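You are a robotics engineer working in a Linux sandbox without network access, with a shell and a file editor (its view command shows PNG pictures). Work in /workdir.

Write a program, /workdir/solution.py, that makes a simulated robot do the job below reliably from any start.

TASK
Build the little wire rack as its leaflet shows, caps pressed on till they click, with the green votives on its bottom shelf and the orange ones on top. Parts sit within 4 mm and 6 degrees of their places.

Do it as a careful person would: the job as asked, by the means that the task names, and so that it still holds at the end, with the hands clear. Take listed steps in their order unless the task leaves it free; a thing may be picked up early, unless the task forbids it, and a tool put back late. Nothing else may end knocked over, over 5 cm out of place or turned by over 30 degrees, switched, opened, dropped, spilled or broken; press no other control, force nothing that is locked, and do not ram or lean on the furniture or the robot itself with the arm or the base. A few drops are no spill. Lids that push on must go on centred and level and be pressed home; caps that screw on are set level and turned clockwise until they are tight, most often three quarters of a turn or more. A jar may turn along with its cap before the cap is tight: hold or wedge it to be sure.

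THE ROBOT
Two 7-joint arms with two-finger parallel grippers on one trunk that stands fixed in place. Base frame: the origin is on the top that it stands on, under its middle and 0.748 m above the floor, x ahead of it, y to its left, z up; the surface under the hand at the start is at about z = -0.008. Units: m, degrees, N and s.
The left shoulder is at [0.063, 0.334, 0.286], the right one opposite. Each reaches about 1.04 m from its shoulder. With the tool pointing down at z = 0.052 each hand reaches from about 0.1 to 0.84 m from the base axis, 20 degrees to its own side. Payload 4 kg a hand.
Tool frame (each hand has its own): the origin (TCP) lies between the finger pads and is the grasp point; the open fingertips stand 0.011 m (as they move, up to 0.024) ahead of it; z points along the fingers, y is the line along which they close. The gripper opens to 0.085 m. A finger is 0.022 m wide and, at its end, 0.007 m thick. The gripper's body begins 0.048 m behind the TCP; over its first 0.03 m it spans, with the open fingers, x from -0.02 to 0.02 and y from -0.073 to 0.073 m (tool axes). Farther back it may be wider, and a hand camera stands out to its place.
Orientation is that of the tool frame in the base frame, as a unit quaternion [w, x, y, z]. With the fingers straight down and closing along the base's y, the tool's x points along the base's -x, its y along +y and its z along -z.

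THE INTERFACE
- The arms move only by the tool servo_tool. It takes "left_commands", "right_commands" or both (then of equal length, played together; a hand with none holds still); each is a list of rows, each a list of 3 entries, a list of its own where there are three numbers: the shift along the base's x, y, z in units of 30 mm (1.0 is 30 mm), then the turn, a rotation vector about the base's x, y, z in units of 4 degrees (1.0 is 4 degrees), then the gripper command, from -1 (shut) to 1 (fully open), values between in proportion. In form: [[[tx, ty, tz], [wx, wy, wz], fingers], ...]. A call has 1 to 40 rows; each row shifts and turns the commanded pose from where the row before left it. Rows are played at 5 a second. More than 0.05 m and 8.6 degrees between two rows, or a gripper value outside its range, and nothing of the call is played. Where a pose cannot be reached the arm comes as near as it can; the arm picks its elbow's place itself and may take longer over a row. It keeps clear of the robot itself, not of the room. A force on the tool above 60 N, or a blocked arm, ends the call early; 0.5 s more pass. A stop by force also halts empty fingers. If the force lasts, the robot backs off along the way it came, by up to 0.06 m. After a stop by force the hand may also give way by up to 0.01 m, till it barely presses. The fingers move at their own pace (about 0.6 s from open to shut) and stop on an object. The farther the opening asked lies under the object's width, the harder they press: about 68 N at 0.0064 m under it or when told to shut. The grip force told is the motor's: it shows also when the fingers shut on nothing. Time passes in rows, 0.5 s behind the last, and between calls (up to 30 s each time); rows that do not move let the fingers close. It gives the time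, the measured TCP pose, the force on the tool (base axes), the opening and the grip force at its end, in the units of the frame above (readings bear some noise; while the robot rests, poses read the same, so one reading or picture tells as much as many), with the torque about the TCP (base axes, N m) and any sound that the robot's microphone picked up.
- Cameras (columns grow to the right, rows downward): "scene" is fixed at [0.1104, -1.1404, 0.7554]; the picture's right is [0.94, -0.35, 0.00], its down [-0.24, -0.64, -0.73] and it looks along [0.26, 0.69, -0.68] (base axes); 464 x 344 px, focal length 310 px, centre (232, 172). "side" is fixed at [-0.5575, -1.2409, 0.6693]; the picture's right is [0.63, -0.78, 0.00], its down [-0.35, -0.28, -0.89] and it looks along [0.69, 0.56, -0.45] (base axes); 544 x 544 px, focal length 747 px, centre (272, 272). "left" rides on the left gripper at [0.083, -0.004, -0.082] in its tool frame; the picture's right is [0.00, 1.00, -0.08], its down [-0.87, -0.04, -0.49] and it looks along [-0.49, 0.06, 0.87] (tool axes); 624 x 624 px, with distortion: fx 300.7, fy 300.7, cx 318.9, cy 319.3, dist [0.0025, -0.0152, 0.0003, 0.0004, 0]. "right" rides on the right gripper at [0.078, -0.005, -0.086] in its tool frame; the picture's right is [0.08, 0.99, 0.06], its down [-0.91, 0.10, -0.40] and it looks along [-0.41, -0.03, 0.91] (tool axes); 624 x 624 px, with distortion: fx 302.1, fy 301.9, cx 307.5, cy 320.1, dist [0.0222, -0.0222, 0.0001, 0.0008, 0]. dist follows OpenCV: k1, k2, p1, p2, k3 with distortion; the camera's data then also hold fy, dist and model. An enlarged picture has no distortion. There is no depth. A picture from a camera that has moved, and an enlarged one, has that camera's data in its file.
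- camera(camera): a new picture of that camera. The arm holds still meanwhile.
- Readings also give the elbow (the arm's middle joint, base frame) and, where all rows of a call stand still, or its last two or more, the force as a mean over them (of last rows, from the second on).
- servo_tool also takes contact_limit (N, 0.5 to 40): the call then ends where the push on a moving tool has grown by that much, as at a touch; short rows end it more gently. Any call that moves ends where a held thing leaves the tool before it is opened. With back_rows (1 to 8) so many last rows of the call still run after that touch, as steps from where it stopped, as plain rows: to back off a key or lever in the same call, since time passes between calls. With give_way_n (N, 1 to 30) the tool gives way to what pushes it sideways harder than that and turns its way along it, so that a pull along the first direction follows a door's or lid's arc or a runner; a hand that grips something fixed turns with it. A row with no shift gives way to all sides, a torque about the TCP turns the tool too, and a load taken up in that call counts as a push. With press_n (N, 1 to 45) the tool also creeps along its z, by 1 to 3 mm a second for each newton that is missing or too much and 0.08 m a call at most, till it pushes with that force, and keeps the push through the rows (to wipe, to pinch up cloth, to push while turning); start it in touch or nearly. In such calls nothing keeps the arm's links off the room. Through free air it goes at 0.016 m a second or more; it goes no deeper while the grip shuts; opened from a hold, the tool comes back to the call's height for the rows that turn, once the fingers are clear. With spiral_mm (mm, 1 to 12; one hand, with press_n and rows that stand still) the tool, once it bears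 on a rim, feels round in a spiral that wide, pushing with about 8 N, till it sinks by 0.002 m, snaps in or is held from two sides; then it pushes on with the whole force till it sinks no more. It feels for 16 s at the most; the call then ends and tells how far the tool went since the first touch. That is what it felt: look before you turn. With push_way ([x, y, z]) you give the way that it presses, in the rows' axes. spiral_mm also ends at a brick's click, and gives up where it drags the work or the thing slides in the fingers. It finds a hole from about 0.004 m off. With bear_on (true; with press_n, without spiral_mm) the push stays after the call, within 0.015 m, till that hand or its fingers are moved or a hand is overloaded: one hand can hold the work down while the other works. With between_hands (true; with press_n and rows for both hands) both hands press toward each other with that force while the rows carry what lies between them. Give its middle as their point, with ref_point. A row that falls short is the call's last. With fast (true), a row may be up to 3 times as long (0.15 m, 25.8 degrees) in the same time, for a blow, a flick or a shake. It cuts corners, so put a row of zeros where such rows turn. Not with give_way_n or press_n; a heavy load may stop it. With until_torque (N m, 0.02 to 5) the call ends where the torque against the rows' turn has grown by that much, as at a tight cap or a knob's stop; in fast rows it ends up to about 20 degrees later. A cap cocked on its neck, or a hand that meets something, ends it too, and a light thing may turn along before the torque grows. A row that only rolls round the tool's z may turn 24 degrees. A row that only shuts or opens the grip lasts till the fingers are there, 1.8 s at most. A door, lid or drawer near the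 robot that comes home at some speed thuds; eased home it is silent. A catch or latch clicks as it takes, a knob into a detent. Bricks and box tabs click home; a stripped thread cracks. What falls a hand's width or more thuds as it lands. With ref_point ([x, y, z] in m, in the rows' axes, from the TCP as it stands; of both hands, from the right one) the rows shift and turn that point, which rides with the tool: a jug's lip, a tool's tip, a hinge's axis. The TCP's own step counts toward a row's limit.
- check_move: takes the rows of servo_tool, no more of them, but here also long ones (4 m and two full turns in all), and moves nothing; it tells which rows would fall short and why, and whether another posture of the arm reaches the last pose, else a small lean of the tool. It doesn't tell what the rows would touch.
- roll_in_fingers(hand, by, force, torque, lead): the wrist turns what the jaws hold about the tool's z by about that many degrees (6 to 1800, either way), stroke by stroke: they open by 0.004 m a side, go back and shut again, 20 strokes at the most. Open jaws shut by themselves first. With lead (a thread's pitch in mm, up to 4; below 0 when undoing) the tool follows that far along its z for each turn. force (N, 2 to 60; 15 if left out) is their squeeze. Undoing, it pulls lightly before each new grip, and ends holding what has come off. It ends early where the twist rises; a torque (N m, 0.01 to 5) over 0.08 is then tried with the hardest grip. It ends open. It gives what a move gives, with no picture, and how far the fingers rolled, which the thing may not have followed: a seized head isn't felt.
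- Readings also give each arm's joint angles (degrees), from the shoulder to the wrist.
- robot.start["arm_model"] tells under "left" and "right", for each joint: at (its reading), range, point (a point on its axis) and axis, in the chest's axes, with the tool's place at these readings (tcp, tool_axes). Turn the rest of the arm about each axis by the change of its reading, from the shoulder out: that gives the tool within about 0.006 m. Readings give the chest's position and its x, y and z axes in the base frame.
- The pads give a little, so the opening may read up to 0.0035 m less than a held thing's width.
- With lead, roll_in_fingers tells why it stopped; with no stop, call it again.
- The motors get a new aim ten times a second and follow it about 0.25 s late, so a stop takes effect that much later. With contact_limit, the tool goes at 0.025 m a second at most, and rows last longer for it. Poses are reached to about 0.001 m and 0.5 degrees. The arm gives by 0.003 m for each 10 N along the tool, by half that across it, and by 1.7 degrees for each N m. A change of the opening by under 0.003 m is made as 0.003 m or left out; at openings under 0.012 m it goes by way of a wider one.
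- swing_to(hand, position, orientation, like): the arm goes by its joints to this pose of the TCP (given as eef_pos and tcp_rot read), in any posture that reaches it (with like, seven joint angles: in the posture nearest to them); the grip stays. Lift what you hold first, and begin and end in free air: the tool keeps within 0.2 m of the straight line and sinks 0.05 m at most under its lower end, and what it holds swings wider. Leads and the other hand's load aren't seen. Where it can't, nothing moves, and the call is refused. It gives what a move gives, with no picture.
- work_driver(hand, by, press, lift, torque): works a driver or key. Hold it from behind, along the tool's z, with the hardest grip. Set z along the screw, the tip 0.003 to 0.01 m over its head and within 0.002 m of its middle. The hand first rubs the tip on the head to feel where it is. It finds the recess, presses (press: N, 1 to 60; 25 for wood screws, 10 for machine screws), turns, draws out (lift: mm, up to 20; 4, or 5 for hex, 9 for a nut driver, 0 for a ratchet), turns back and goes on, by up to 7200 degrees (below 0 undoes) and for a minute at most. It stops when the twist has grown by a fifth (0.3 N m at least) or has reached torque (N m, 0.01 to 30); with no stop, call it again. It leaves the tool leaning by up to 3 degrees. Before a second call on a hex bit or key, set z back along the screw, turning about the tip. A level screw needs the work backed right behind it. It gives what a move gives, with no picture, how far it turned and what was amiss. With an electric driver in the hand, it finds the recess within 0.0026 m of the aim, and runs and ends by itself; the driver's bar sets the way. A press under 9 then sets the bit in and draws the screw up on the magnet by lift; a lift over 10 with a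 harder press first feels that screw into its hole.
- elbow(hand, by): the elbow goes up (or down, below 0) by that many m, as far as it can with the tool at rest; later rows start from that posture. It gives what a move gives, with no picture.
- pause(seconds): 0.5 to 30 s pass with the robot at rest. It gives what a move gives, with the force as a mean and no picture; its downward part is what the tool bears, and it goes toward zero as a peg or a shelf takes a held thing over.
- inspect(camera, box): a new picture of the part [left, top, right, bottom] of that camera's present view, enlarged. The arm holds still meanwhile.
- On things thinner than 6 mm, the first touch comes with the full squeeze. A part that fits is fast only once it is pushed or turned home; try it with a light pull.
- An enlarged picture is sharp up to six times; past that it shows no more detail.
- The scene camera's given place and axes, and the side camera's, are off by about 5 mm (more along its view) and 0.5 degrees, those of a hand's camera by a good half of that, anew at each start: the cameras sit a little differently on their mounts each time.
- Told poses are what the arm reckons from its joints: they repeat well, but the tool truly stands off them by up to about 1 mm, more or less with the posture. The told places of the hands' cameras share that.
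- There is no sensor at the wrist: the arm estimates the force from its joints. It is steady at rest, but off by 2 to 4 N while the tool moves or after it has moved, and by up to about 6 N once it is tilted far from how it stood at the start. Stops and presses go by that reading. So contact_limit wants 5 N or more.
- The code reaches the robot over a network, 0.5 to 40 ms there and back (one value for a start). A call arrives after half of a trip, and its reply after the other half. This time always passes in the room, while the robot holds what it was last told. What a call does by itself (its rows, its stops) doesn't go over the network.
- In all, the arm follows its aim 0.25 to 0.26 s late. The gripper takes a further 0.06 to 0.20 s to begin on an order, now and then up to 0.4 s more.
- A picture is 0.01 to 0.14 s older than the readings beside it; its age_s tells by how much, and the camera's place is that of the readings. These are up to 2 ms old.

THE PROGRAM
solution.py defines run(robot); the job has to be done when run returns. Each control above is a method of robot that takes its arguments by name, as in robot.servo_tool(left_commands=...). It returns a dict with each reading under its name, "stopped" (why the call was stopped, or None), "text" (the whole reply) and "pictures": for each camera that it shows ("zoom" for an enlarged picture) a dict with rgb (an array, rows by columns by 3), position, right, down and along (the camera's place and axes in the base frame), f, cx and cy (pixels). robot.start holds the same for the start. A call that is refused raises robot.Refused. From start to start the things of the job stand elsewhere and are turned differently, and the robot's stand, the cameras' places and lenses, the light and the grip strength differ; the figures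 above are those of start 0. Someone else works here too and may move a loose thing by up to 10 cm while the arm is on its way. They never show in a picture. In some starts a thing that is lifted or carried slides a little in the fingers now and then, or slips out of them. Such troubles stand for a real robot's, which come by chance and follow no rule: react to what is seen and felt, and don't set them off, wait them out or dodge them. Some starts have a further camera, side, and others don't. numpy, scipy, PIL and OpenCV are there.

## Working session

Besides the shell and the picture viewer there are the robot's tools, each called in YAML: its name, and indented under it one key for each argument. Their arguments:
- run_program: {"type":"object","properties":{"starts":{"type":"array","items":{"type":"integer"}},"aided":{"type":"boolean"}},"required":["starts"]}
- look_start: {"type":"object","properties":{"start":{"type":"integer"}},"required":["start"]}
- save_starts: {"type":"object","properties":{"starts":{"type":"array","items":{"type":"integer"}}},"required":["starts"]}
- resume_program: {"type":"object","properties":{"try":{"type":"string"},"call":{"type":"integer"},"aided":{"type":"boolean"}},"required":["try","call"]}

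Start 0 reads:
clock: 0.0
left_eef_pos: [0.5431, -0.0011, 0.3362]
left_tcp_rot: [0.0, 0.0, 1.0, 0.0]
left_ft_force: [0.0, 0.0, 0.0]
left_torque: [0.0, 0.0, 0.0]
left_gripper_width: 0.0851
left_finger_force: 0.0
left_joint angles: [34.1, 40.7, -0.5, 41.9, 0.3, 97.5, 145.6]
left_elbow: [0.29, 0.1809, 0.605]
right_eef_pos: [0.4149, -0.5026, 0.3062]
right_tcp_rot: [0.001, 0.001, 1.0, -0.001]
right_ft_force: [0.0, 0.0, 0.0]
right_torque: [0.0, 0.0, 0.0]
right_gripper_width: 0.0851
right_finger_force: 0.0
right_joint angles: [10.1, 14.7, 46.9, 93.8, -11.0, 76.1, -141.6]
right_elbow: [0.1709, -0.318, 0.6919]
chest position: [0.0001, 0.0001, 0.2857]
chest axes: [[1.0, -0.0003, 0.0], [0.0003, 1.0, 0.0], [0.0, 0.0, 1.0]]
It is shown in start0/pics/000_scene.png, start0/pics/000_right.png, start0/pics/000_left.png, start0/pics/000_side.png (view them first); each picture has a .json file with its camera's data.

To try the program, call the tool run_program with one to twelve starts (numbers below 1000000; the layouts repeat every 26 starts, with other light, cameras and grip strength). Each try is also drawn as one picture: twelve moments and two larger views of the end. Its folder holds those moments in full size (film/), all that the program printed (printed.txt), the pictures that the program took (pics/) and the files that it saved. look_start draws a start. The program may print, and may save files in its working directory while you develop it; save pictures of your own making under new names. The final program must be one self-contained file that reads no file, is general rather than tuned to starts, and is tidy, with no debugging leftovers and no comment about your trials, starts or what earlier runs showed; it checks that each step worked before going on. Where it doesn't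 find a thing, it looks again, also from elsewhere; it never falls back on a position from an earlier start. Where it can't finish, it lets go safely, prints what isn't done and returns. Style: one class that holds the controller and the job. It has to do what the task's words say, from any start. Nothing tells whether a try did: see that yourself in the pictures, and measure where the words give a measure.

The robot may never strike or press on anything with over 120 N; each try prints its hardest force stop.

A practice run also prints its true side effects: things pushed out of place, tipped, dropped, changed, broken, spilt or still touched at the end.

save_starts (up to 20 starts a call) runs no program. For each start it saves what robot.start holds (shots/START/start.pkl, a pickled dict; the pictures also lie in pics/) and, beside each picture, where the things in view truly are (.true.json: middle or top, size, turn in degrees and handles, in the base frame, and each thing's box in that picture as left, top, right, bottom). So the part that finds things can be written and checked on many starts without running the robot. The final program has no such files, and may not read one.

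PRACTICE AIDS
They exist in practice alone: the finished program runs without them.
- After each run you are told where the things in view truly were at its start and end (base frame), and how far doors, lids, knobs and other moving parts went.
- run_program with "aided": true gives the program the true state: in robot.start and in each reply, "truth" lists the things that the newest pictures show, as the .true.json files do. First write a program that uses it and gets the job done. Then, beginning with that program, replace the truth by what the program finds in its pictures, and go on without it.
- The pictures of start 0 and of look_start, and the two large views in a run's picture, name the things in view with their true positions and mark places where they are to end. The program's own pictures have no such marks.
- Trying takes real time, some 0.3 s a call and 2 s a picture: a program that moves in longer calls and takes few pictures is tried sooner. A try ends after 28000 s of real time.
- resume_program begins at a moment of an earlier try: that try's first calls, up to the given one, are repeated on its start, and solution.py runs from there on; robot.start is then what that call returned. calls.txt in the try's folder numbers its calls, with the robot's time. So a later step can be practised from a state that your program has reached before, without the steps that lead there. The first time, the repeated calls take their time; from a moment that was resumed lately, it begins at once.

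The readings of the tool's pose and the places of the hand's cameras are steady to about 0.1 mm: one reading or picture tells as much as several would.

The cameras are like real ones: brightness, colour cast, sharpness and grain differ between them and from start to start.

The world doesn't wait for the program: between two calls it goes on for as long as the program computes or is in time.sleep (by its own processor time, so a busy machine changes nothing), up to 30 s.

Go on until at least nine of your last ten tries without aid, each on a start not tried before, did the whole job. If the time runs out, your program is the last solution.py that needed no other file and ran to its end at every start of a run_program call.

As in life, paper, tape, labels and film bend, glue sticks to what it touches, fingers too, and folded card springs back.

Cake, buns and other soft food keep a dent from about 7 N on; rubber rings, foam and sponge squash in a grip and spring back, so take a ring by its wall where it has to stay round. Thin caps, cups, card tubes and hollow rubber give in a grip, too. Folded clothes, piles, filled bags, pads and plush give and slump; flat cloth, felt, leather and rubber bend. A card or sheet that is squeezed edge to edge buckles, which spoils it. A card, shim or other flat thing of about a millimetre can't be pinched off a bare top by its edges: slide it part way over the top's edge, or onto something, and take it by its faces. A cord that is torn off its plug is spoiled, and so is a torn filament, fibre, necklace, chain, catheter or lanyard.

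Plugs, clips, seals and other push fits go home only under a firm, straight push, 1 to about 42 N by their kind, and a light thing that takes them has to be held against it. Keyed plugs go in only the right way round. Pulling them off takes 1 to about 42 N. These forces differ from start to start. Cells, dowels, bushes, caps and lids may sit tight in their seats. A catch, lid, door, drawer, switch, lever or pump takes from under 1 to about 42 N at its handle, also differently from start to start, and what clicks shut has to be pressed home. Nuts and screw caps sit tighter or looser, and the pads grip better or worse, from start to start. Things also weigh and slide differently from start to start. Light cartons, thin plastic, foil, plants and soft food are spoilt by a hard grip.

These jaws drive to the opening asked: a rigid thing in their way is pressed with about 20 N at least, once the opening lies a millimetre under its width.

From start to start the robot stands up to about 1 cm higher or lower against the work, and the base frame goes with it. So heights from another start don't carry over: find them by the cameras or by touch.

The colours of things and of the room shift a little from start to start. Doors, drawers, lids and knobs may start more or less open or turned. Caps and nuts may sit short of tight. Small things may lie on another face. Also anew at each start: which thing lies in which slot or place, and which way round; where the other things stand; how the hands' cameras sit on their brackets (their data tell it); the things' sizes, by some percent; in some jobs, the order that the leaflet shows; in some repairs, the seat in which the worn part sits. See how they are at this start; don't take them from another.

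```bash
cd /workdir; ls -laR . | head -50; cat start0/pics/*.json; nproc; free -g; python3 -c "import cv2,scipy,numpy;print(cv2.__version__,scipy.__version__,numpy.__version__)"
```

```text
.:
total 16
drwxr-xr-x  4 agent agent 4096 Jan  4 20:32 .
drwxr-xr-x 22 root  root  4096 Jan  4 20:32 ..
drwxr-xr-x  2 agent agent 4096 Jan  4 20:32 pics
drwxr-xr-x  3 agent agent 4096 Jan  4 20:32 start0

./pics:
total 8
drwxr-xr-x 2 agent agent 4096 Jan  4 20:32 .
drwxr-xr-x 4 agent agent 4096 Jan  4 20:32 ..

./start0:
total 12
drwxr-xr-x 3 agent agent 4096 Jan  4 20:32 .
drwxr-xr-x 4 agent agent 4096 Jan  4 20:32 ..
drwxr-xr-x 2 agent agent 4096 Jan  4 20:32 pics

./start0/pics:
total 1732
drwxr-xr-x 2 agent agent   4096 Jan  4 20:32 .
drwxr-xr-x 3 agent agent   4096 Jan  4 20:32 ..
-rw-r--r-- 1 agent agent    272 Jan  1  1970 000_left.json
-rw-r--r-- 1 agent agent 516039 Jan  1  1970 000_left.png
-rw-r--r-- 1 agent agent    279 Jan  1  1970 000_right.json
-rw-r--r-- 1 agent agent 479356 Jan  1  1970 000_right.png
-rw-r--r-- 1 agent agent    199 Jan  1  1970 000_scene.json
-rw-r--r-- 1 agent agent 271217 Jan  1  1970 000_scene.png
-rw-r--r-- 1 agent agent    200 Jan  1  1970 000_side.json
-rw-r--r-- 1 agent agent 471118 Jan  1  1970 000_side.png
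{"position": [0.46, -0.0052, 0.4181], "right": [0.0013, 0.997, 0.078], "down": [0.8695, -0.0396, 0.4924], "along": [0.494, 0.0672, -0.8669], "f": 300.7, "cx": 318.9, "cy": 319.3, "fy": 300.7, "dist": [0.0025, -0.0152, 0.0003, 0.0004, 0], "model": "radial", "age_s": 0.032}{"position": [0.3362, -0.5082, 0.3911], "right": [-0.0767, 0.9949, -0.0647], "down": [0.9096, 0.0964, 0.4041], "along": [0.4083, -0.0279, -0.9124], "f": 302.1, "cx": 307.5, "cy": 320.1, "fy": 301.9, "dist": [0.0222, -0.0222, 0.0001, 0.0008, 0], "model": "radial", "age_s": 0.043}{"position": [0.1104, -1.1404, 0.7554], "right": [0.9371, -0.3491, 0.0], "down": [-0.2379, -0.6385, -0.7319], "along": [0.2555, 0.6859, -0.6814], "f": 310.0, "cx": 232.0, "cy": 172.0, "age_s": 0.025}{"position": [-0.5575, -1.2409, 0.6693], "right": [0.6289, -0.7775, 0.0], "down": [-0.3503, -0.2834, -0.8927], "along": [0.6941, 0.5614, -0.4506], "f": 747.3, "cx": 272.0, "cy": 272.0, "age_s": 0.054}2
               total        used        free      shared  buff/cache   available
Mem:               3           0           3           0           0           3
Swap:              0           0           0
4.12.0 1.16.1 2.3.5
```

View /workdir/start0/pics/000_scene.png

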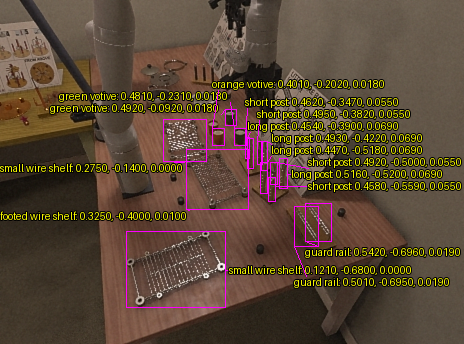

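View /workdir/start0/pics/000_right.png

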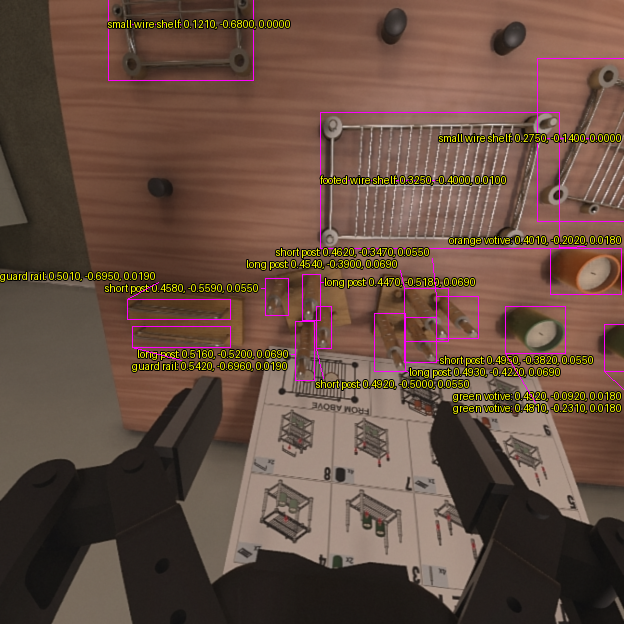

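View /workdir/start0/pics/000_left.png

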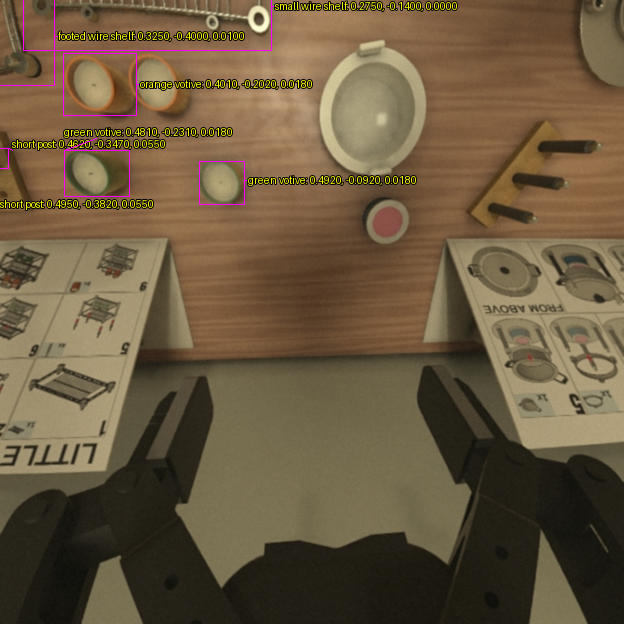

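View /workdir/start0/pics/000_side.png

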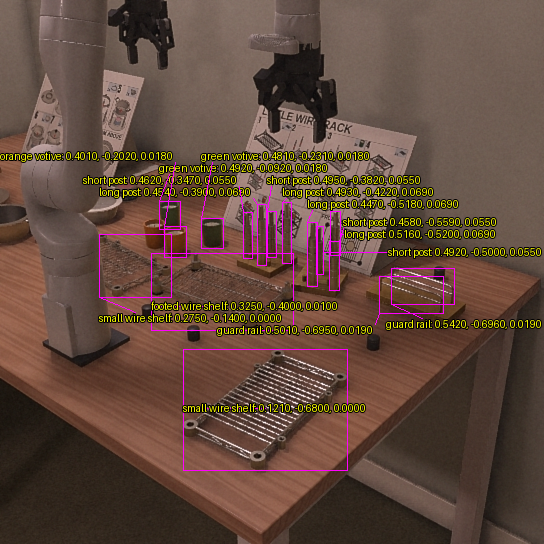

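save_starts:
  starts: [0,1,2,3,4,5,6,7,8,9,10,11,12,13,14,15,16,17,18,19]

```text
shots/0: start.pkl, pics/000_scene.true.json, pics/000_right.true.json, pics/000_left.true.json, pics/000_side.true.json
shots/1: start.pkl, pics/000_scene.true.json, pics/000_right.true.json, pics/000_left.true.json, pics/000_side.true.json
shots/2: start.pkl, pics/000_scene.true.json, pics/000_right.true.json, pics/000_left.true.json, pics/000_side.true.json
shots/3: start.pkl, pics/000_scene.true.json, pics/000_right.true.json, pics/000_left.true.json, pics/000_side.true.json
shots/4: start.pkl, pics/000_scene.true.json, pics/000_right.true.json, pics/000_left.true.json, pics/000_side.true.json
shots/5: start.pkl, pics/000_scene.true.json, pics/000_right.true.json, pics/000_left.true.json, pics/000_side.true.json
shots/6: start.pkl, pics/000_scene.true.json, pics/000_right.true.json, pics/000_left.true.json, pics/000_side.true.json
shots/7: start.pkl, pics/000_scene.true.json, pics/000_right.true.json, pics/000_left.true.json, pics/000_side.true.json
shots/8: start.pkl, pics/000_scene.true.json, pics/000_right.true.json, pics/000_left.true.json, pics/000_side.true.json
shots/9: start.pkl, pics/000_scene.true.json, pics/000_right.true.json, pics/000_left.true.json, pics/000_side.true.json
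shots/10: start.pkl, pics/000_scene.true.json, pics/000_right.true.json, pics/000_left.true.json, pics/000_side.true.json
shots/11: start.pkl, pics/000_scene.true.json, pics/000_right.true.json, pics/000_left.true.json, pics/000_side.true.json
shots/12: start.pkl, pics/000_scene.true.json, pics/000_right.true.json, pics/000_left.true.json, pics/000_side.true.json
shots/13: start.pkl, pics/000_scene.true.json, pics/000_right.true.json, pics/000_left.true.json, pics/000_side.true.json
shots/14: start.pkl, pics/000_scene.true.json, pics/000_right.true.json, pics/000_left.true.json, pics/000_side.true.json
shots/15: start.pkl, pics/000_scene.true.json, pics/000_right.true.json, pics/000_left.true.json, pics/000_side.true.json
shots/16: start.pkl, pics/000_scene.true.json, pics/000_right.true.json, pics/000_left.true.json, pics/000_side.true.json
shots/17: start.pkl, pics/000_scene.true.json, pics/000_right.true.json, pics/000_left.true.json, pics/000_side.true.json
shots/18: start.pkl, pics/000_scene.true.json, pics/000_right.true.json, pics/000_left.true.json, pics/000_side.true.json
shots/19: start.pkl, pics/000_scene.true.json, pics/000_right.true.json, pics/000_left.true.json, pics/000_side.true.json
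```

```bash
cd /workdir; ls -R shots/0; cat shots/0/pics/*scene.true.json
```

```text
shots/0:
pics
start.pkl

shots/0/pics:
000_left.json
000_left.png
000_left.true.json
000_right.json
000_right.png
000_right.true.json
000_scene.json
000_scene.png
000_scene.true.json
000_side.json
000_side.png
000_side.true.json
{"time_s": 0.0, "things": [{"name": "footed wire shelf", "centre": [0.325, -0.4, 0.01], "size": [0.238, 0.138, 0.036], "yaw": -85.0, "tilt": 0, "foot_top_z": [-0.008, 0.028], "box": [186, 149, 248, 209]}, {"name": "long post", "centre": [0.447, -0.518, 0.069], "size": [0.016, 0.016, 0.124], "yaw": 174.0, "tilt": 0, "foot_top_z": [0.007, 0.131], "box": [260, 162, 267, 193]}, {"name": "long post", "centre": [0.493, -0.422, 0.069], "size": [0.016, 0.016, 0.124], "yaw": -81.0, "tilt": 0, "foot_top_z": [0.007, 0.131], "box": [261, 141, 267, 170]}, {"name": "long post", "centre": [0.454, -0.39, 0.069], "size": [0.016, 0.016, 0.124], "yaw": 118.0, "tilt": 0, "foot_top_z": [0.007, 0.131], "box": [247, 138, 253, 168]}, {"name": "long post", "centre": [0.516, -0.52, 0.069], "size": [0.016, 0.016, 0.124], "yaw": -43.0, "tilt": 0, "foot_top_z": [0.007, 0.131], "box": [279, 158, 287, 188]}, {"name": "small wire shelf", "centre": [0.275, -0.14, 0.0], "size": [0.236, 0.14, 0.014], "yaw": -95.0, "tilt": 0, "foot_top_z": [-0.008, 0.007], "box": [163, 119, 206, 161]}, {"name": "short post", "centre": [0.492, -0.5, 0.055], "size": [0.016, 0.016, 0.096], "yaw": 35.0, "tilt": 0, "foot_top_z": [0.007, 0.102], "box": [270, 162, 277, 184]}, {"name": "short post", "centre": [0.495, -0.382, 0.055], "size": [0.016, 0.016, 0.096], "yaw": 157.0, "tilt": 0, "foot_top_z": [0.007, 0.102], "box": [257, 141, 262, 164]}, {"name": "short post", "centre": [0.462, -0.347, 0.055], "size": [0.016, 0.016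, 0.096], "yaw": 19.0, "tilt": 0, "foot_top_z": [0.007, 0.102], "box": [245, 137, 249, 158]}, {"name": "short post", "centre": [0.458, -0.559, 0.055], "size": [0.016, 0.016, 0.096], "yaw": -69.0, "tilt": 0, "foot_top_z": [0.007, 0.102], "box": [268, 177, 275, 201]}, {"name": "small wire shelf", "centre": [0.121, -0.68, 0.0], "size": [0.236, 0.14, 0.014], "yaw": -176.0, "tilt": 0, "foot_top_z": [-0.008, 0.007], "box": [126, 231, 225, 307]}, {"name": "guard rail", "centre": [0.542, -0.696, 0.019], "size": [0.128, 0.004, 0.046], "yaw": 90.0, "tilt": 0, "foot_top_z": [-0.004, 0.042], "box": [305, 203, 331, 241]}, {"name": "guard rail", "centre": [0.501, -0.695, 0.019], "size": [0.128, 0.004, 0.046], "yaw": 90.0, "tilt": 0, "foot_top_z": [-0.004, 0.042], "box": [294, 206, 318, 246]}, {"name": "green votive", "centre": [0.492, -0.092, 0.018], "size": [0.045, 0.045, 0.051], "yaw": -81.0, "tilt": 0, "foot_top_z": [-0.008, 0.044], "box": [225, 109, 236, 125]}, {"name": "green votive", "centre": [0.481, -0.231, 0.018], "size": [0.045, 0.045, 0.051], "yaw": -120.0, "tilt": 0, "foot_top_z": [-0.008, 0.044], "box": [234, 128, 246, 145]}, {"name": "orange votive", "centre": [0.401, -0.202, 0.018], "size": [0.045, 0.045, 0.051], "yaw": -160.0, "tilt": 0, "foot_top_z": [-0.008, 0.044], "box": [212, 128, 224, 145]}]}
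```

save_starts:
  starts: [20,21,22,23,24,25,26,27,28,29,30,31,32,33,34,35,36,37,38,39]

```text
shots/20: start.pkl, pics/000_scene.true.json, pics/000_right.true.json, pics/000_left.true.json, pics/000_side.true.json
shots/21: start.pkl, pics/000_scene.true.json, pics/000_right.true.json, pics/000_left.true.json, pics/000_side.true.json
shots/22: start.pkl, pics/000_scene.true.json, pics/000_right.true.json, pics/000_left.true.json, pics/000_side.true.json
shots/23: start.pkl, pics/000_scene.true.json, pics/000_right.true.json, pics/000_left.true.json, pics/000_side.true.json
shots/24: start.pkl, pics/000_scene.true.json, pics/000_right.true.json, pics/000_left.true.json, pics/000_side.true.json
shots/25: start.pkl, pics/000_scene.true.json, pics/000_right.true.json, pics/000_left.true.json, pics/000_side.true.json
shots/26: start.pkl, pics/000_scene.true.json, pics/000_right.true.json, pics/000_left.true.json, pics/000_side.true.json
shots/27: start.pkl, pics/000_scene.true.json, pics/000_right.true.json, pics/000_left.true.json, pics/000_side.true.json
shots/28: start.pkl, pics/000_scene.true.json, pics/000_right.true.json, pics/000_left.true.json, pics/000_side.true.json
shots/29: start.pkl, pics/000_scene.true.json, pics/000_right.true.json, pics/000_left.true.json, pics/000_side.true.json
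shots/30: start.pkl, pics/000_scene.true.json, pics/000_right.true.json, pics/000_left.true.json, pics/000_side.true.json
shots/31: start.pkl, pics/000_scene.true.json, pics/000_right.true.json, pics/000_left.true.json, pics/000_side.true.json
shots/32: start.pkl, pics/000_scene.true.json, pics/000_right.true.json, pics/000_left.true.json, pics/000_side.true.json
shots/33: start.pkl, pics/000_scene.true.json, pics/000_right.true.json, pics/000_left.true.json, pics/000_side.true.json
shots/34: start.pkl, pics/000_scene.true.json, pics/000_right.true.json, pics/000_left.true.json, pics/000_side.true.json
shots/35: start.pkl, pics/000_scene.true.json, pics/000_right.true.json, pics/000_left.true.json, pics/000_side.true.json
shots/36: start.pkl, pics/000_scene.true.json, pics/000_right.true.json, pics/000_left.true.json, pics/000_side.true.json
shots/37: start.pkl, pics/000_scene.true.json, pics/000_right.true.json, pics/000_left.true.json, pics/000_side.true.json
shots/38: start.pkl, pics/000_scene.true.json, pics/000_right.true.json, pics/000_left.true.json, pics/000_side.true.json
shots/39: start.pkl, pics/000_scene.true.json, pics/000_right.true.json, pics/000_left.true.json, pics/000_side.true.json
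```

```bash
cd /workdir; python3 -c "
import pickle
d=pickle.load(open('shots/0/start.pkl','rb'))
for k,v in d.items():
    if k=='pictures':
        for c,p in v.items(): print(c,{a:(b.shape if a=='rgb' else b) for a,b in p.items()})
    else: print(k,':',v)
"
cat > mont.py <<'E'
import sys,cv2,numpy as np
def mont(files,out,cols=4,w=None,labels=None):
    ims=[cv2.imread(f) if isinstance(f,str) else f for f in files]
    if w: ims=[cv2.resize(i,(w,int(i.shape[0]*w/i.shape[1])),interpolation=cv2.INTER_AREA if w<i.shape[1] else cv2.INTER_CUBIC) for i in ims]
    H=max(i.shape[0] for i in ims);W=max(i.shape[1] for i in ims)
    rows=(len(ims)+cols-1)//cols
    M=np.zeros((rows*H,cols*W,3),np.uint8)
    for k,i in enumerate(ims):
        i=i.copy()
        l=labels[k] if labels else (files[k][-28:] if isinstance(files[k],str) else str(k))
        cv2.putText(i,l,(3,12),0,0.4,(0,255,255),1)
        M[k//cols*H:k//cols*H+i.shape[0],k%cols*W:k%cols*W+i.shape[1]]=i
    cv2.imwrite(out,M)
if __name__=='__main__':
    mont(sys.argv[4:],sys.argv[1],int(sys.argv[2]),int(sys.argv[3]) or None)
E
mkdir -p v; python3 mont.py v/a.png 4 0 shots/{0..11}/pics/000_scene.png
```

```text
stopped : None
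text : clock: 0.0
left_eef_pos: [0.5431, -0.0011, 0.3362]
left_tcp_rot: [0.0, 0.0, 1.0, 0.0]
left_ft_force: [0.0, 0.0, 0.0]
left_torque: [0.0, 0.0, 0.0]
left_gripper_width: 0.0851
left_finger_force: 0.0
left_joint angles: [34.1, 40.7, -0.5, 41.9, 0.3, 97.5, 145.6]
left_elbow: [0.29, 0.1809, 0.605]
right_eef_pos: [0.4149, -0.5026, 0.3062]
right_tcp_rot: [0.001, 0.001, 1.0, -0.001]
right_ft_force: [0.0, 0.0, 0.0]
right_torque: [0.0, 0.0, 0.0]
right_gripper_width: 0.0851
right_finger_force: 0.0
right_joint angles: [10.1, 14.7, 46.9, 93.8, -11.0, 76.1, -141.6]
right_elbow: [0.1709, -0.318, 0.6919]
chest position: [0.0001, 0.0001, 0.2857]
chest axes: [[1.0, -0.0003, 0.0], [0.0003, 1.0, 0.0], [0.0, 0.0, 1.0]]
clock : 0.0
left_eef_pos : [0.5431, -0.0011, 0.3362]
left_tcp_rot : [0.0, 0.0, 1.0, 0.0]
left_ft_force : [0.0, 0.0, 0.0]
left_torque : [0.0, 0.0, 0.0]
left_gripper_width : 0.0851
left_finger_force : 0.0
left_joint angles : [34.1, 40.7, -0.5, 41.9, 0.3, 97.5, 145.6]
left_elbow : [0.29, 0.1809, 0.605]
right_eef_pos : [0.4149, -0.5026, 0.3062]
right_tcp_rot : [0.001, 0.001, 1.0, -0.001]
right_ft_force : [0.0, 0.0, 0.0]
right_torque : [0.0, 0.0, 0.0]
right_gripper_width : 0.0851
right_finger_force : 0.0
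right_joint angles : [10.1, 14.7, 46.9, 93.8, -11.0, 76.1, -141.6]
right_elbow : [0.1709, -0.318, 0.6919]
chest position : [0.0001, 0.0001, 0.2857]
chest axes : [[1.0, -0.0003, 0.0], [0.0003, 1.0, 0.0], [0.0, 0.0, 1.0]]
scene {'position': array([ 0.1104, -1.1404,  0.7554]), 'right': array([ 0.9371, -0.3491,  0.    ]), 'down': array([-0.2379, -0.6385, -0.7319]), 'along': array([ 0.2555,  0.6859, -0.6814]), 'f': 310.0, 'cx': 232.0, 'cy': 172.0, 'age_s': 0.025, 'rgb': (344, 464, 3)}
right {'position': array([ 0.3362, -0.5082,  0.3911]), 'right': array([-0.0767,  0.9949, -0.0647]), 'down': array([0.9096, 0.0964, 0.4041]), 'along': array([ 0.4083, -0.0279, -0.9124]), 'f': 302.1, 'cx': 307.5, 'cy': 320.1, 'fy': 301.9, 'dist': array([ 0.0222, -0.0222,  0.0001,  0.0008,  0.    ]), 'model': 'radial', 'age_s': 0.043, 'rgb': (624, 624, 3)}
left {'position': array([ 0.46  , -0.0052,  0.4181]), 'right': array([0.0013, 0.997 , 0.078 ]), 'down': array([ 0.8695, -0.0396,  0.4924]), 'along': array([ 0.494 ,  0.0672, -0.8669]), 'f': 300.7, 'cx': 318.9, 'cy': 319.3, 'fy': 300.7, 'dist': array([ 0.0025, -0.0152,  0.0003,  0.0004,  0.    ]), 'model': 'radial', 'age_s': 0.032, 'rgb': (624, 624, 3)}
side {'position': array([-0.5575, -1.2409,  0.6693]), 'right': array([ 0.6289, -0.7775,  0.    ]), 'down': array([-0.3503, -0.2834, -0.8927]), 'along': array([ 0.6941,  0.5614, -0.4506]), 'f': 747.3, 'cx': 272.0, 'cy': 272.0, 'age_s': 0.054, 'rgb': (544, 544, 3)}
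arm_model : {'left': {'at': [34.09, 40.66, -0.49, 41.86, 0.3, 97.48, 145.59], 'range': [[-175.0, 175.0], [-126.0, 126.0], [-175.0, 175.0], [2.0, 145.0], [-175.0, 175.0], [-117.0, 117.0], [-175.0, 175.0]], 'point': [[0.06, 0.33, -0.1283], [0.063, 0.3345, 0.0], [0.1801, 0.2629, 0.1596], [0.29, 0.1808, 0.3192], [0.4569, 0.0587, 0.3464], [0.5434, -0.0008, 0.3602], [0.5433, -0.001, 0.1927]], 'axis': [[0.0, 0.0, -1.0], [0.5605, 0.8281, 0.0], [0.5396, -0.3652, 0.7586], [0.5659, 0.8244, -0.0056], [0.8179, -0.5605, 0.1301], [0.5654, 0.8249, -0.0004], [-0.0003, -0.0002, -1.0]], 'slides': [False, False, False, False, False, False, False], 'tcp': [0.5432, -0.001, 0.0507], 'tool_axes': [[-1.0, 0.0002, 0.0003], [0.0002, 1.0, -0.0002], [-0.0003, -0.0002, -1.0]]}, 'right': {'at': [10.11, 14.74, 46.86, 93.76, -11.03, 76.14, -141.62], 'range': [[-175.0, 175.0], [-126.0, 126.0], [-175.0, 175.0], [2.0, 145.0], [-175.0, 175.0], [-117.0, 117.0], [-175.0, 175.0]], 'point': [[0.06, -0.33, -0.1283], [0.0609, -0.3353, 0.0], [0.1148, -0.3322, 0.2035], [0.1711, -0.3177, 0.4058], [0.3334, -0.4385, 0.3552], [0.4141, -0.5023, 0.33], [0.4146, -0.5024, 0.1626]], 'axis': [[0.0, 0.0, 1.0], [-0.1756, 0.9845, 0.0], [-0.2505, -0.0447, -0.9671], [0.5746, 0.7971, -0.1857], [-0.761, 0.6038, 0.2371], [0.6216, 0.7833, 0.0002], [-0.0021, 0.0014, 1.0]], 'slides': [False, False, False, False, False, False, False], 'tcp': [0.4149, -0.5026, 0.0205], 'tool_axes': [[-1.0, 0.001, -0.0021], [0.001, 1.0, -0.0014], [0.0021, -0.0014, -1.0]]}}
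```

View /workdir/v/a.png

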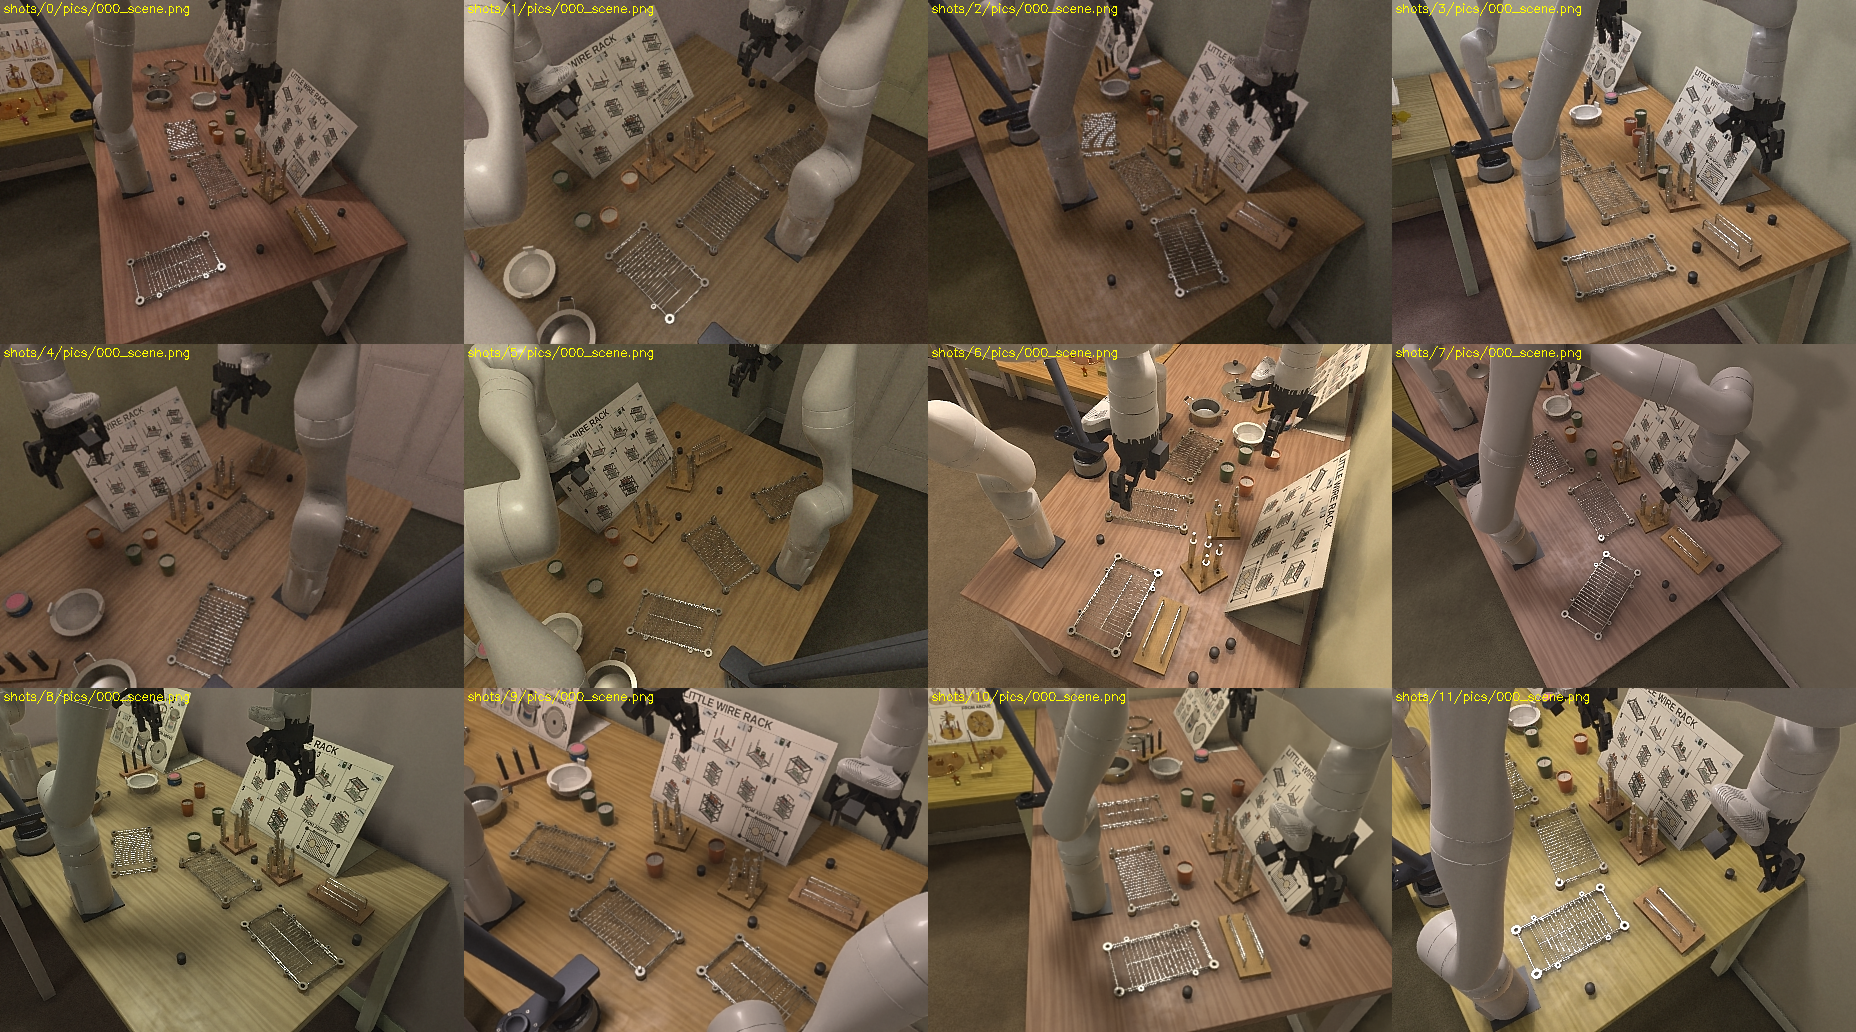

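```bash
cd /workdir; cat > lay.py <<'E'
import json,glob,pickle,numpy as np,collections
def truth(s):
    T={}
    for f in glob.glob(f'shots/{s}/pics/*.true.json'):
        j=json.load(open(f))
        for t in j['things']:
            T[(t['name'],tuple(t['centre']))]=t
    return sorted(T.values(),key=lambda t:t['name'])
if __name__=='__main__':
    allk=collections.defaultdict(list)
    for s in range(40):
        T=truth(s)
        d=pickle.load(open(f'shots/{s}/start.pkl','rb'))
        c=collections.Counter(t['name'] for t in T)
        for t in T: allk[t['name']].append(t)
        f=[t for t in T if t['name'].startswith('footed')]
        print(s,len(T),list(d['pictures']),d['left_eef_pos'],d['right_eef_pos'],[(t['centre'],t['size'],t['yaw'],t['foot_top_z']) for t in f])
    for k,v in allk.items():
        c=np.array([t['centre'] for t in v]);z=np.array([t['size'] for t in v])
        print(k,len(v),c.min(0),c.max(0),z.min(0),z.max(0),set(t['tilt'] for t in v),set(sum([list(t) for t in v],[])))
E
python3 lay.py; python3 -c "import matplotlib; print(matplotlib.__version__)"; pip list 2>/dev/null
```

```text
0 16 ['scene', 'right', 'left', 'side'] [0.5431, -0.0011, 0.3362] [0.4149, -0.5026, 0.3062] [([0.325, -0.4, 0.01], [0.238, 0.138, 0.036], -85.0, [-0.008, 0.028])]
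1 16 ['scene', 'right', 'left', 'side'] [0.5376, -0.0773, 0.2952] [0.3555, -0.5342, 0.2511] [([0.241, -0.279, 0.012], [0.232, 0.134, 0.035], 89.0, [-0.005, 0.03])]
2 16 ['scene', 'right', 'left', 'side'] [0.3744, -0.0364, 0.2714] [0.4585, -0.5967, 0.2735] [([0.26, -0.386, 0.008], [0.229, 0.132, 0.035], -88.0, [-0.01, 0.025])]
3 16 ['scene', 'right', 'left', 'side'] [0.3757, -0.0231, 0.3474] [0.4276, -0.6201, 0.2801] [([0.267, -0.254, 0.012], [0.244, 0.141, 0.037], -91.0, [-0.006, 0.031])]
4 16 ['scene', 'right', 'left', 'side'] [0.4528, -0.0795, 0.354] [0.3941, -0.4752, 0.3139] [([0.334, -0.411, 0.016], [0.227, 0.131, 0.034], -93.0, [-0.001, 0.034])]
5 16 ['scene', 'right', 'left', 'side'] [0.5418, -0.0381, 0.2823] [0.4321, -0.6152, 0.2754] [([0.252, -0.248, 0.014], [0.222, 0.128, 0.033], 161.0, [-0.003, 0.031])]
6 16 ['scene', 'right', 'left', 'side'] [0.5427, 0.0343, 0.2997] [0.3691, -0.2743, 0.3358] [([0.268, -0.065, 0.01], [0.249, 0.144, 0.038], 16.0, [-0.008, 0.029])]
7 16 ['scene', 'right', 'left', 'side'] [0.3699, -0.0702, 0.3557] [0.4837, -0.5663, 0.2896] [([0.351, -0.315, 0.018], [0.239, 0.138, 0.036], -88.0, [0.0, 0.036])]
8 16 ['scene', 'right', 'left', 'side'] [0.3733, -0.047, 0.267] [0.468, -0.5267, 0.2841] [([0.363, -0.423, 0.01], [0.217, 0.125, 0.033], -87.0, [-0.006, 0.027])]
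9 16 ['scene', 'right', 'left', 'side'] [0.4401, 0.1316, 0.311] [0.4752, -0.2645, 0.279] [([0.205, 0.06, 0.008], [0.227, 0.131, 0.034], -93.0, [-0.009, 0.026])]
10 16 ['scene', 'right', 'left', 'side'] [0.543, -0.0113, 0.288] [0.4288, -0.6185, 0.2756] [([0.209, -0.279, 0.009], [0.239, 0.138, 0.036], 95.0, [-0.009, 0.027])]
11 16 ['scene', 'right', 'left', 'side'] [0.4583, 0.0412, 0.2631] [0.4978, -0.4306, 0.3389] [([0.328, -0.03, 0.016], [0.242, 0.14, 0.037], -94.0, [-0.002, 0.034])]
12 16 ['scene', 'right', 'left', 'side'] [0.5388, -0.0674, 0.2819] [0.4311, -0.5284, 0.2677] [([0.237, -0.386, 0.01], [0.227, 0.131, 0.034], 92.0, [-0.007, 0.027])]
13 16 ['scene', 'right', 'left', 'side'] [0.376, 0.009, 0.2515] [0.3551, -0.292, 0.3524] [([0.209, -0.026, 0.016], [0.241, 0.139, 0.036], 84.0, [-0.002, 0.035])]
14 16 ['scene', 'right', 'left', 'side'] [0.3757, -0.0269, 0.3378] [0.4896, -0.5395, 0.3268] [([0.32, -0.33, 0.01], [0.24, 0.139, 0.036], -91.0, [-0.008, 0.028])]
15 16 ['scene', 'right', 'left', 'side'] [0.3713, -0.0592, 0.2567] [0.4045, -0.4624, 0.3384] [([0.223, -0.355, 0.017], [0.221, 0.127, 0.033], -98.0, [0.0, 0.033])]
16 16 ['scene', 'right', 'left', 'side'] [0.5413, -0.0508, 0.2828] [0.3613, -0.5033, 0.3353] [([0.293, -0.43, 0.009], [0.234, 0.135, 0.035], -93.0, [-0.009, 0.027])]
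17 16 ['scene', 'right', 'left', 'side'] [0.5433, 0.0106, 0.284] [0.4406, -0.4033, 0.2679] [([0.24, -0.069, 0.015], [0.236, 0.136, 0.036], -96.0, [-0.003, 0.033])]
18 16 ['scene', 'right', 'left', 'side'] [0.4524, -0.0825, 0.2672] [0.4717, -0.5279, 0.3098] [([0.225, -0.308, 0.012], [0.217, 0.125, 0.033], -102.0, [-0.004, 0.028])]
19 16 ['scene', 'right', 'left', 'side'] [0.452, -0.0814, 0.2861] [0.3962, -0.4858, 0.2944] [([0.247, -0.223, 0.013], [0.218, 0.126, 0.033], -106.0, [-0.003, 0.03])]
20 16 ['scene', 'right', 'left', 'side'] [0.5425, -0.0277, 0.327] [0.4443, -0.6066, 0.2455] [([0.282, -0.087, 0.014], [0.217, 0.125, 0.033], -93.0, [-0.003, 0.03])]
21 16 ['scene', 'right', 'left', 'side'] [0.3695, -0.0703, 0.3559] [0.4514, -0.6019, 0.265] [([0.31, -0.283, 0.018], [0.239, 0.138, 0.036], -77.0, [0.0, 0.036])]
22 16 ['scene', 'right', 'left', 'side'] [0.5432, -0.0079, 0.3015] [0.4081, -0.6256, 0.33] [([0.292, -0.305, 0.01], [0.229, 0.132, 0.035], -93.0, [-0.008, 0.027])]
23 16 ['scene', 'right', 'left', 'side'] [0.5396, -0.0647, 0.2833] [0.417, -0.6262, 0.259] [([0.229, -0.403, 0.015], [0.232, 0.134, 0.035], 98.0, [-0.002, 0.033])]
24 16 ['scene', 'right', 'left', 'side'] [0.4668, 0.2779, 0.2435] [0.4288, -0.1658, 0.294] [([0.172, 0.049, 0.012], [0.221, 0.128, 0.033], 80.0, [-0.005, 0.029])]
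25 16 ['scene', 'right', 'left', 'side'] [0.3762, -0.0077, 0.2648] [0.4099, -0.6307, 0.3029] [([0.242, -0.48, 0.01], [0.234, 0.135, 0.035], -168.0, [-0.008, 0.028])]
26 16 ['scene', 'right', 'left', 'side'] [0.3736, -0.0445, 0.3323] [0.3775, -0.5002, 0.3198] [([0.325, -0.4, 0.01], [0.238, 0.138, 0.036], -85.0, [-0.008, 0.028])]
27 16 ['scene', 'right', 'left', 'side'] [0.5432, -0.0198, 0.2893] [0.3908, -0.5435, 0.3174] [([0.241, -0.279, 0.012], [0.232, 0.134, 0.035], 89.0, [-0.005, 0.03])]
28 16 ['scene', 'right', 'left', 'side'] [0.3697, -0.0711, 0.3332] [0.4097, -0.5155, 0.3272] [([0.26, -0.386, 0.008], [0.229, 0.132, 0.035], -88.0, [-0.01, 0.025])]
29 16 ['scene', 'right', 'left', 'side'] [0.5399, -0.0604, 0.3151] [0.4373, -0.6124, 0.2621] [([0.267, -0.254, 0.012], [0.244, 0.141, 0.037], -91.0, [-0.006, 0.031])]
30 16 ['scene', 'right', 'left', 'side'] [0.54, -0.061, 0.3084] [0.441, -0.6094, 0.2934] [([0.334, -0.411, 0.016], [0.227, 0.131, 0.034], -93.0, [-0.001, 0.034])]
31 16 ['scene', 'right', 'left', 'side'] [0.373, -0.0529, 0.2672] [0.4013, -0.4423, 0.3266] [([0.252, -0.248, 0.014], [0.222, 0.128, 0.033], 161.0, [-0.003, 0.031])]
32 16 ['scene', 'right', 'left', 'side'] [0.4525, 0.0814, 0.336] [0.4349, -0.3271, 0.2509] [([0.268, -0.065, 0.01], [0.249, 0.144, 0.038], 16.0, [-0.008, 0.029])]
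33 16 ['scene', 'right', 'left', 'side'] [0.5422, -0.0298, 0.2991] [0.389, -0.5689, 0.315] [([0.351, -0.315, 0.018], [0.239, 0.138, 0.036], -88.0, [0.0, 0.036])]
34 16 ['scene', 'right', 'left', 'side'] [0.4532, -0.0758, 0.348] [0.4753, -0.583, 0.2754] [([0.363, -0.423, 0.01], [0.217, 0.125, 0.033], -87.0, [-0.006, 0.027])]
35 16 ['scene', 'right', 'left', 'side'] [0.3665, 0.0824, 0.3417] [0.4938, -0.2267, 0.3107] [([0.205, 0.06, 0.008], [0.227, 0.131, 0.034], -93.0, [-0.009, 0.026])]
36 16 ['scene', 'right', 'left', 'side'] [0.4525, -0.0816, 0.3033] [0.5064, -0.5623, 0.2467] [([0.209, -0.279, 0.009], [0.239, 0.138, 0.036], 95.0, [-0.009, 0.027])]
37 16 ['scene', 'right', 'left', 'side'] [0.3751, 0.0287, 0.2777] [0.4937, -0.4543, 0.2722] [([0.328, -0.03, 0.016], [0.242, 0.14, 0.037], -94.0, [-0.002, 0.034])]
38 16 ['scene', 'right', 'left', 'side'] [0.454, -0.0728, 0.3496] [0.4371, -0.6124, 0.2526] [([0.237, -0.386, 0.01], [0.227, 0.131, 0.034], 92.0, [-0.007, 0.027])]
39 16 ['scene', 'right', 'left', 'side'] [0.5434, 0.0155, 0.3208] [0.5103, -0.4208, 0.2819] [([0.209, -0.026, 0.016], [0.241, 0.139, 0.036], 84.0, [-0.002, 0.035])]
footed wire shelf 40 [ 0.172 -0.48   0.008] [0.363 0.06  0.018] [0.217 0.125 0.033] [0.249 0.144 0.038] {0} {'size', 'foot_top_z', 'yaw', 'centre', 'tilt', 'box', 'name'}
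green votive 80 [ 0.159 -0.399  0.015] [0.609 0.401 0.026] [0.041 0.041 0.047] [0.047 0.047 0.054] {0} {'size', 'foot_top_z', 'yaw', 'centre', 'tilt', 'box', 'name'}
guard rail 80 [ 0.362 -0.72   0.016] [ 0.583 -0.237  0.027] [0.117 0.004 0.042] [0.134 0.004 0.048] {0} {'size', 'foot_top_z', 'yaw', 'centre', 'tilt', 'box', 'name'}
long post 160 [ 0.337 -0.567  0.064] [0.532 0.177 0.077] [0.015 0.015 0.113] [0.017 0.017 0.13 ] {0} {'size', 'foot_top_z', 'yaw', 'centre', 'tilt', 'box', 'name'}
orange votive 40 [ 0.278 -0.446  0.015] [0.612 0.26  0.026] [0.041 0.041 0.047] [0.047 0.047 0.054] {0} {'size', 'foot_top_z', 'yaw', 'centre', 'tilt', 'box', 'name'}
short post 160 [ 0.351 -0.559  0.05 ] [0.549 0.185 0.062] [0.015 0.015 0.087] [0.017 0.017 0.1  ] {0} {'size', 'foot_top_z', 'yaw', 'centre', 'tilt', 'box', 'name'}
small wire shelf 80 [ 0.039 -0.712 -0.003] [0.364 0.339 0.007] [0.215 0.127 0.013] [0.247 0.146 0.015] {0} {'size', 'foot_top_z', 'yaw', 'centre', 'tilt', 'box', 'name'}Traceback (most recent call last):
  File "<string>", line 1, in <module>
    import matplotlib; print(matplotlib.__version__)
    ^^^^^^^^^^^^^^^^^
ModuleNotFoundError: No module named 'matplotlib'
```

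```bash
cd /workdir; cat > plotlay.py <<'E'
from lay import *
from mont import mont
import cv2
ims=[]
for s in range(26):
    im=np.full((270,450,3),255,np.uint8)
    P=lambda x,y:(int((0.55-y)*300),int((0.75-x)*300))
    for y in (0.33,-0.33): cv2.circle(im,P(0.06,y),14,(100,100,100),-1)
    for t in truth(s):
        c=t['centre'];z=t['size'];a=np.radians(t['yaw'])
        R=np.array([[np.cos(a),-np.sin(a)],[np.sin(a),np.cos(a)]])
        pts=np.array([P(*(c[:2]+R@np.array([i*z[0]/2,j*z[1]/2]))) for i,j in((1,1),(1,-1),(-1,-1),(-1,1))])
        col={'footed':(0,0,255),'small':(255,0,0),'long':(0,0,0),'short':(200,0,200),'guard':(128,128,0),'green':(0,160,0),'orange':(0,128,255)}[t['name'].split()[0]]
        cv2.polylines(im,[pts],True,col,1)
    cv2.rectangle(im,(0,0),(449,269),(0,0,0))
    cv2.putText(im,str(s),(5,30),0,0.7,(0,0,0),2)
    ims.append(im)
mont(ims,'v/a.png',4)
E
python3 plotlay.py; python3 mont.py v/b.png 3 0 shots/{1,2,6,9,13,24}/pics/000_right.png
```

```text
(no output)
```

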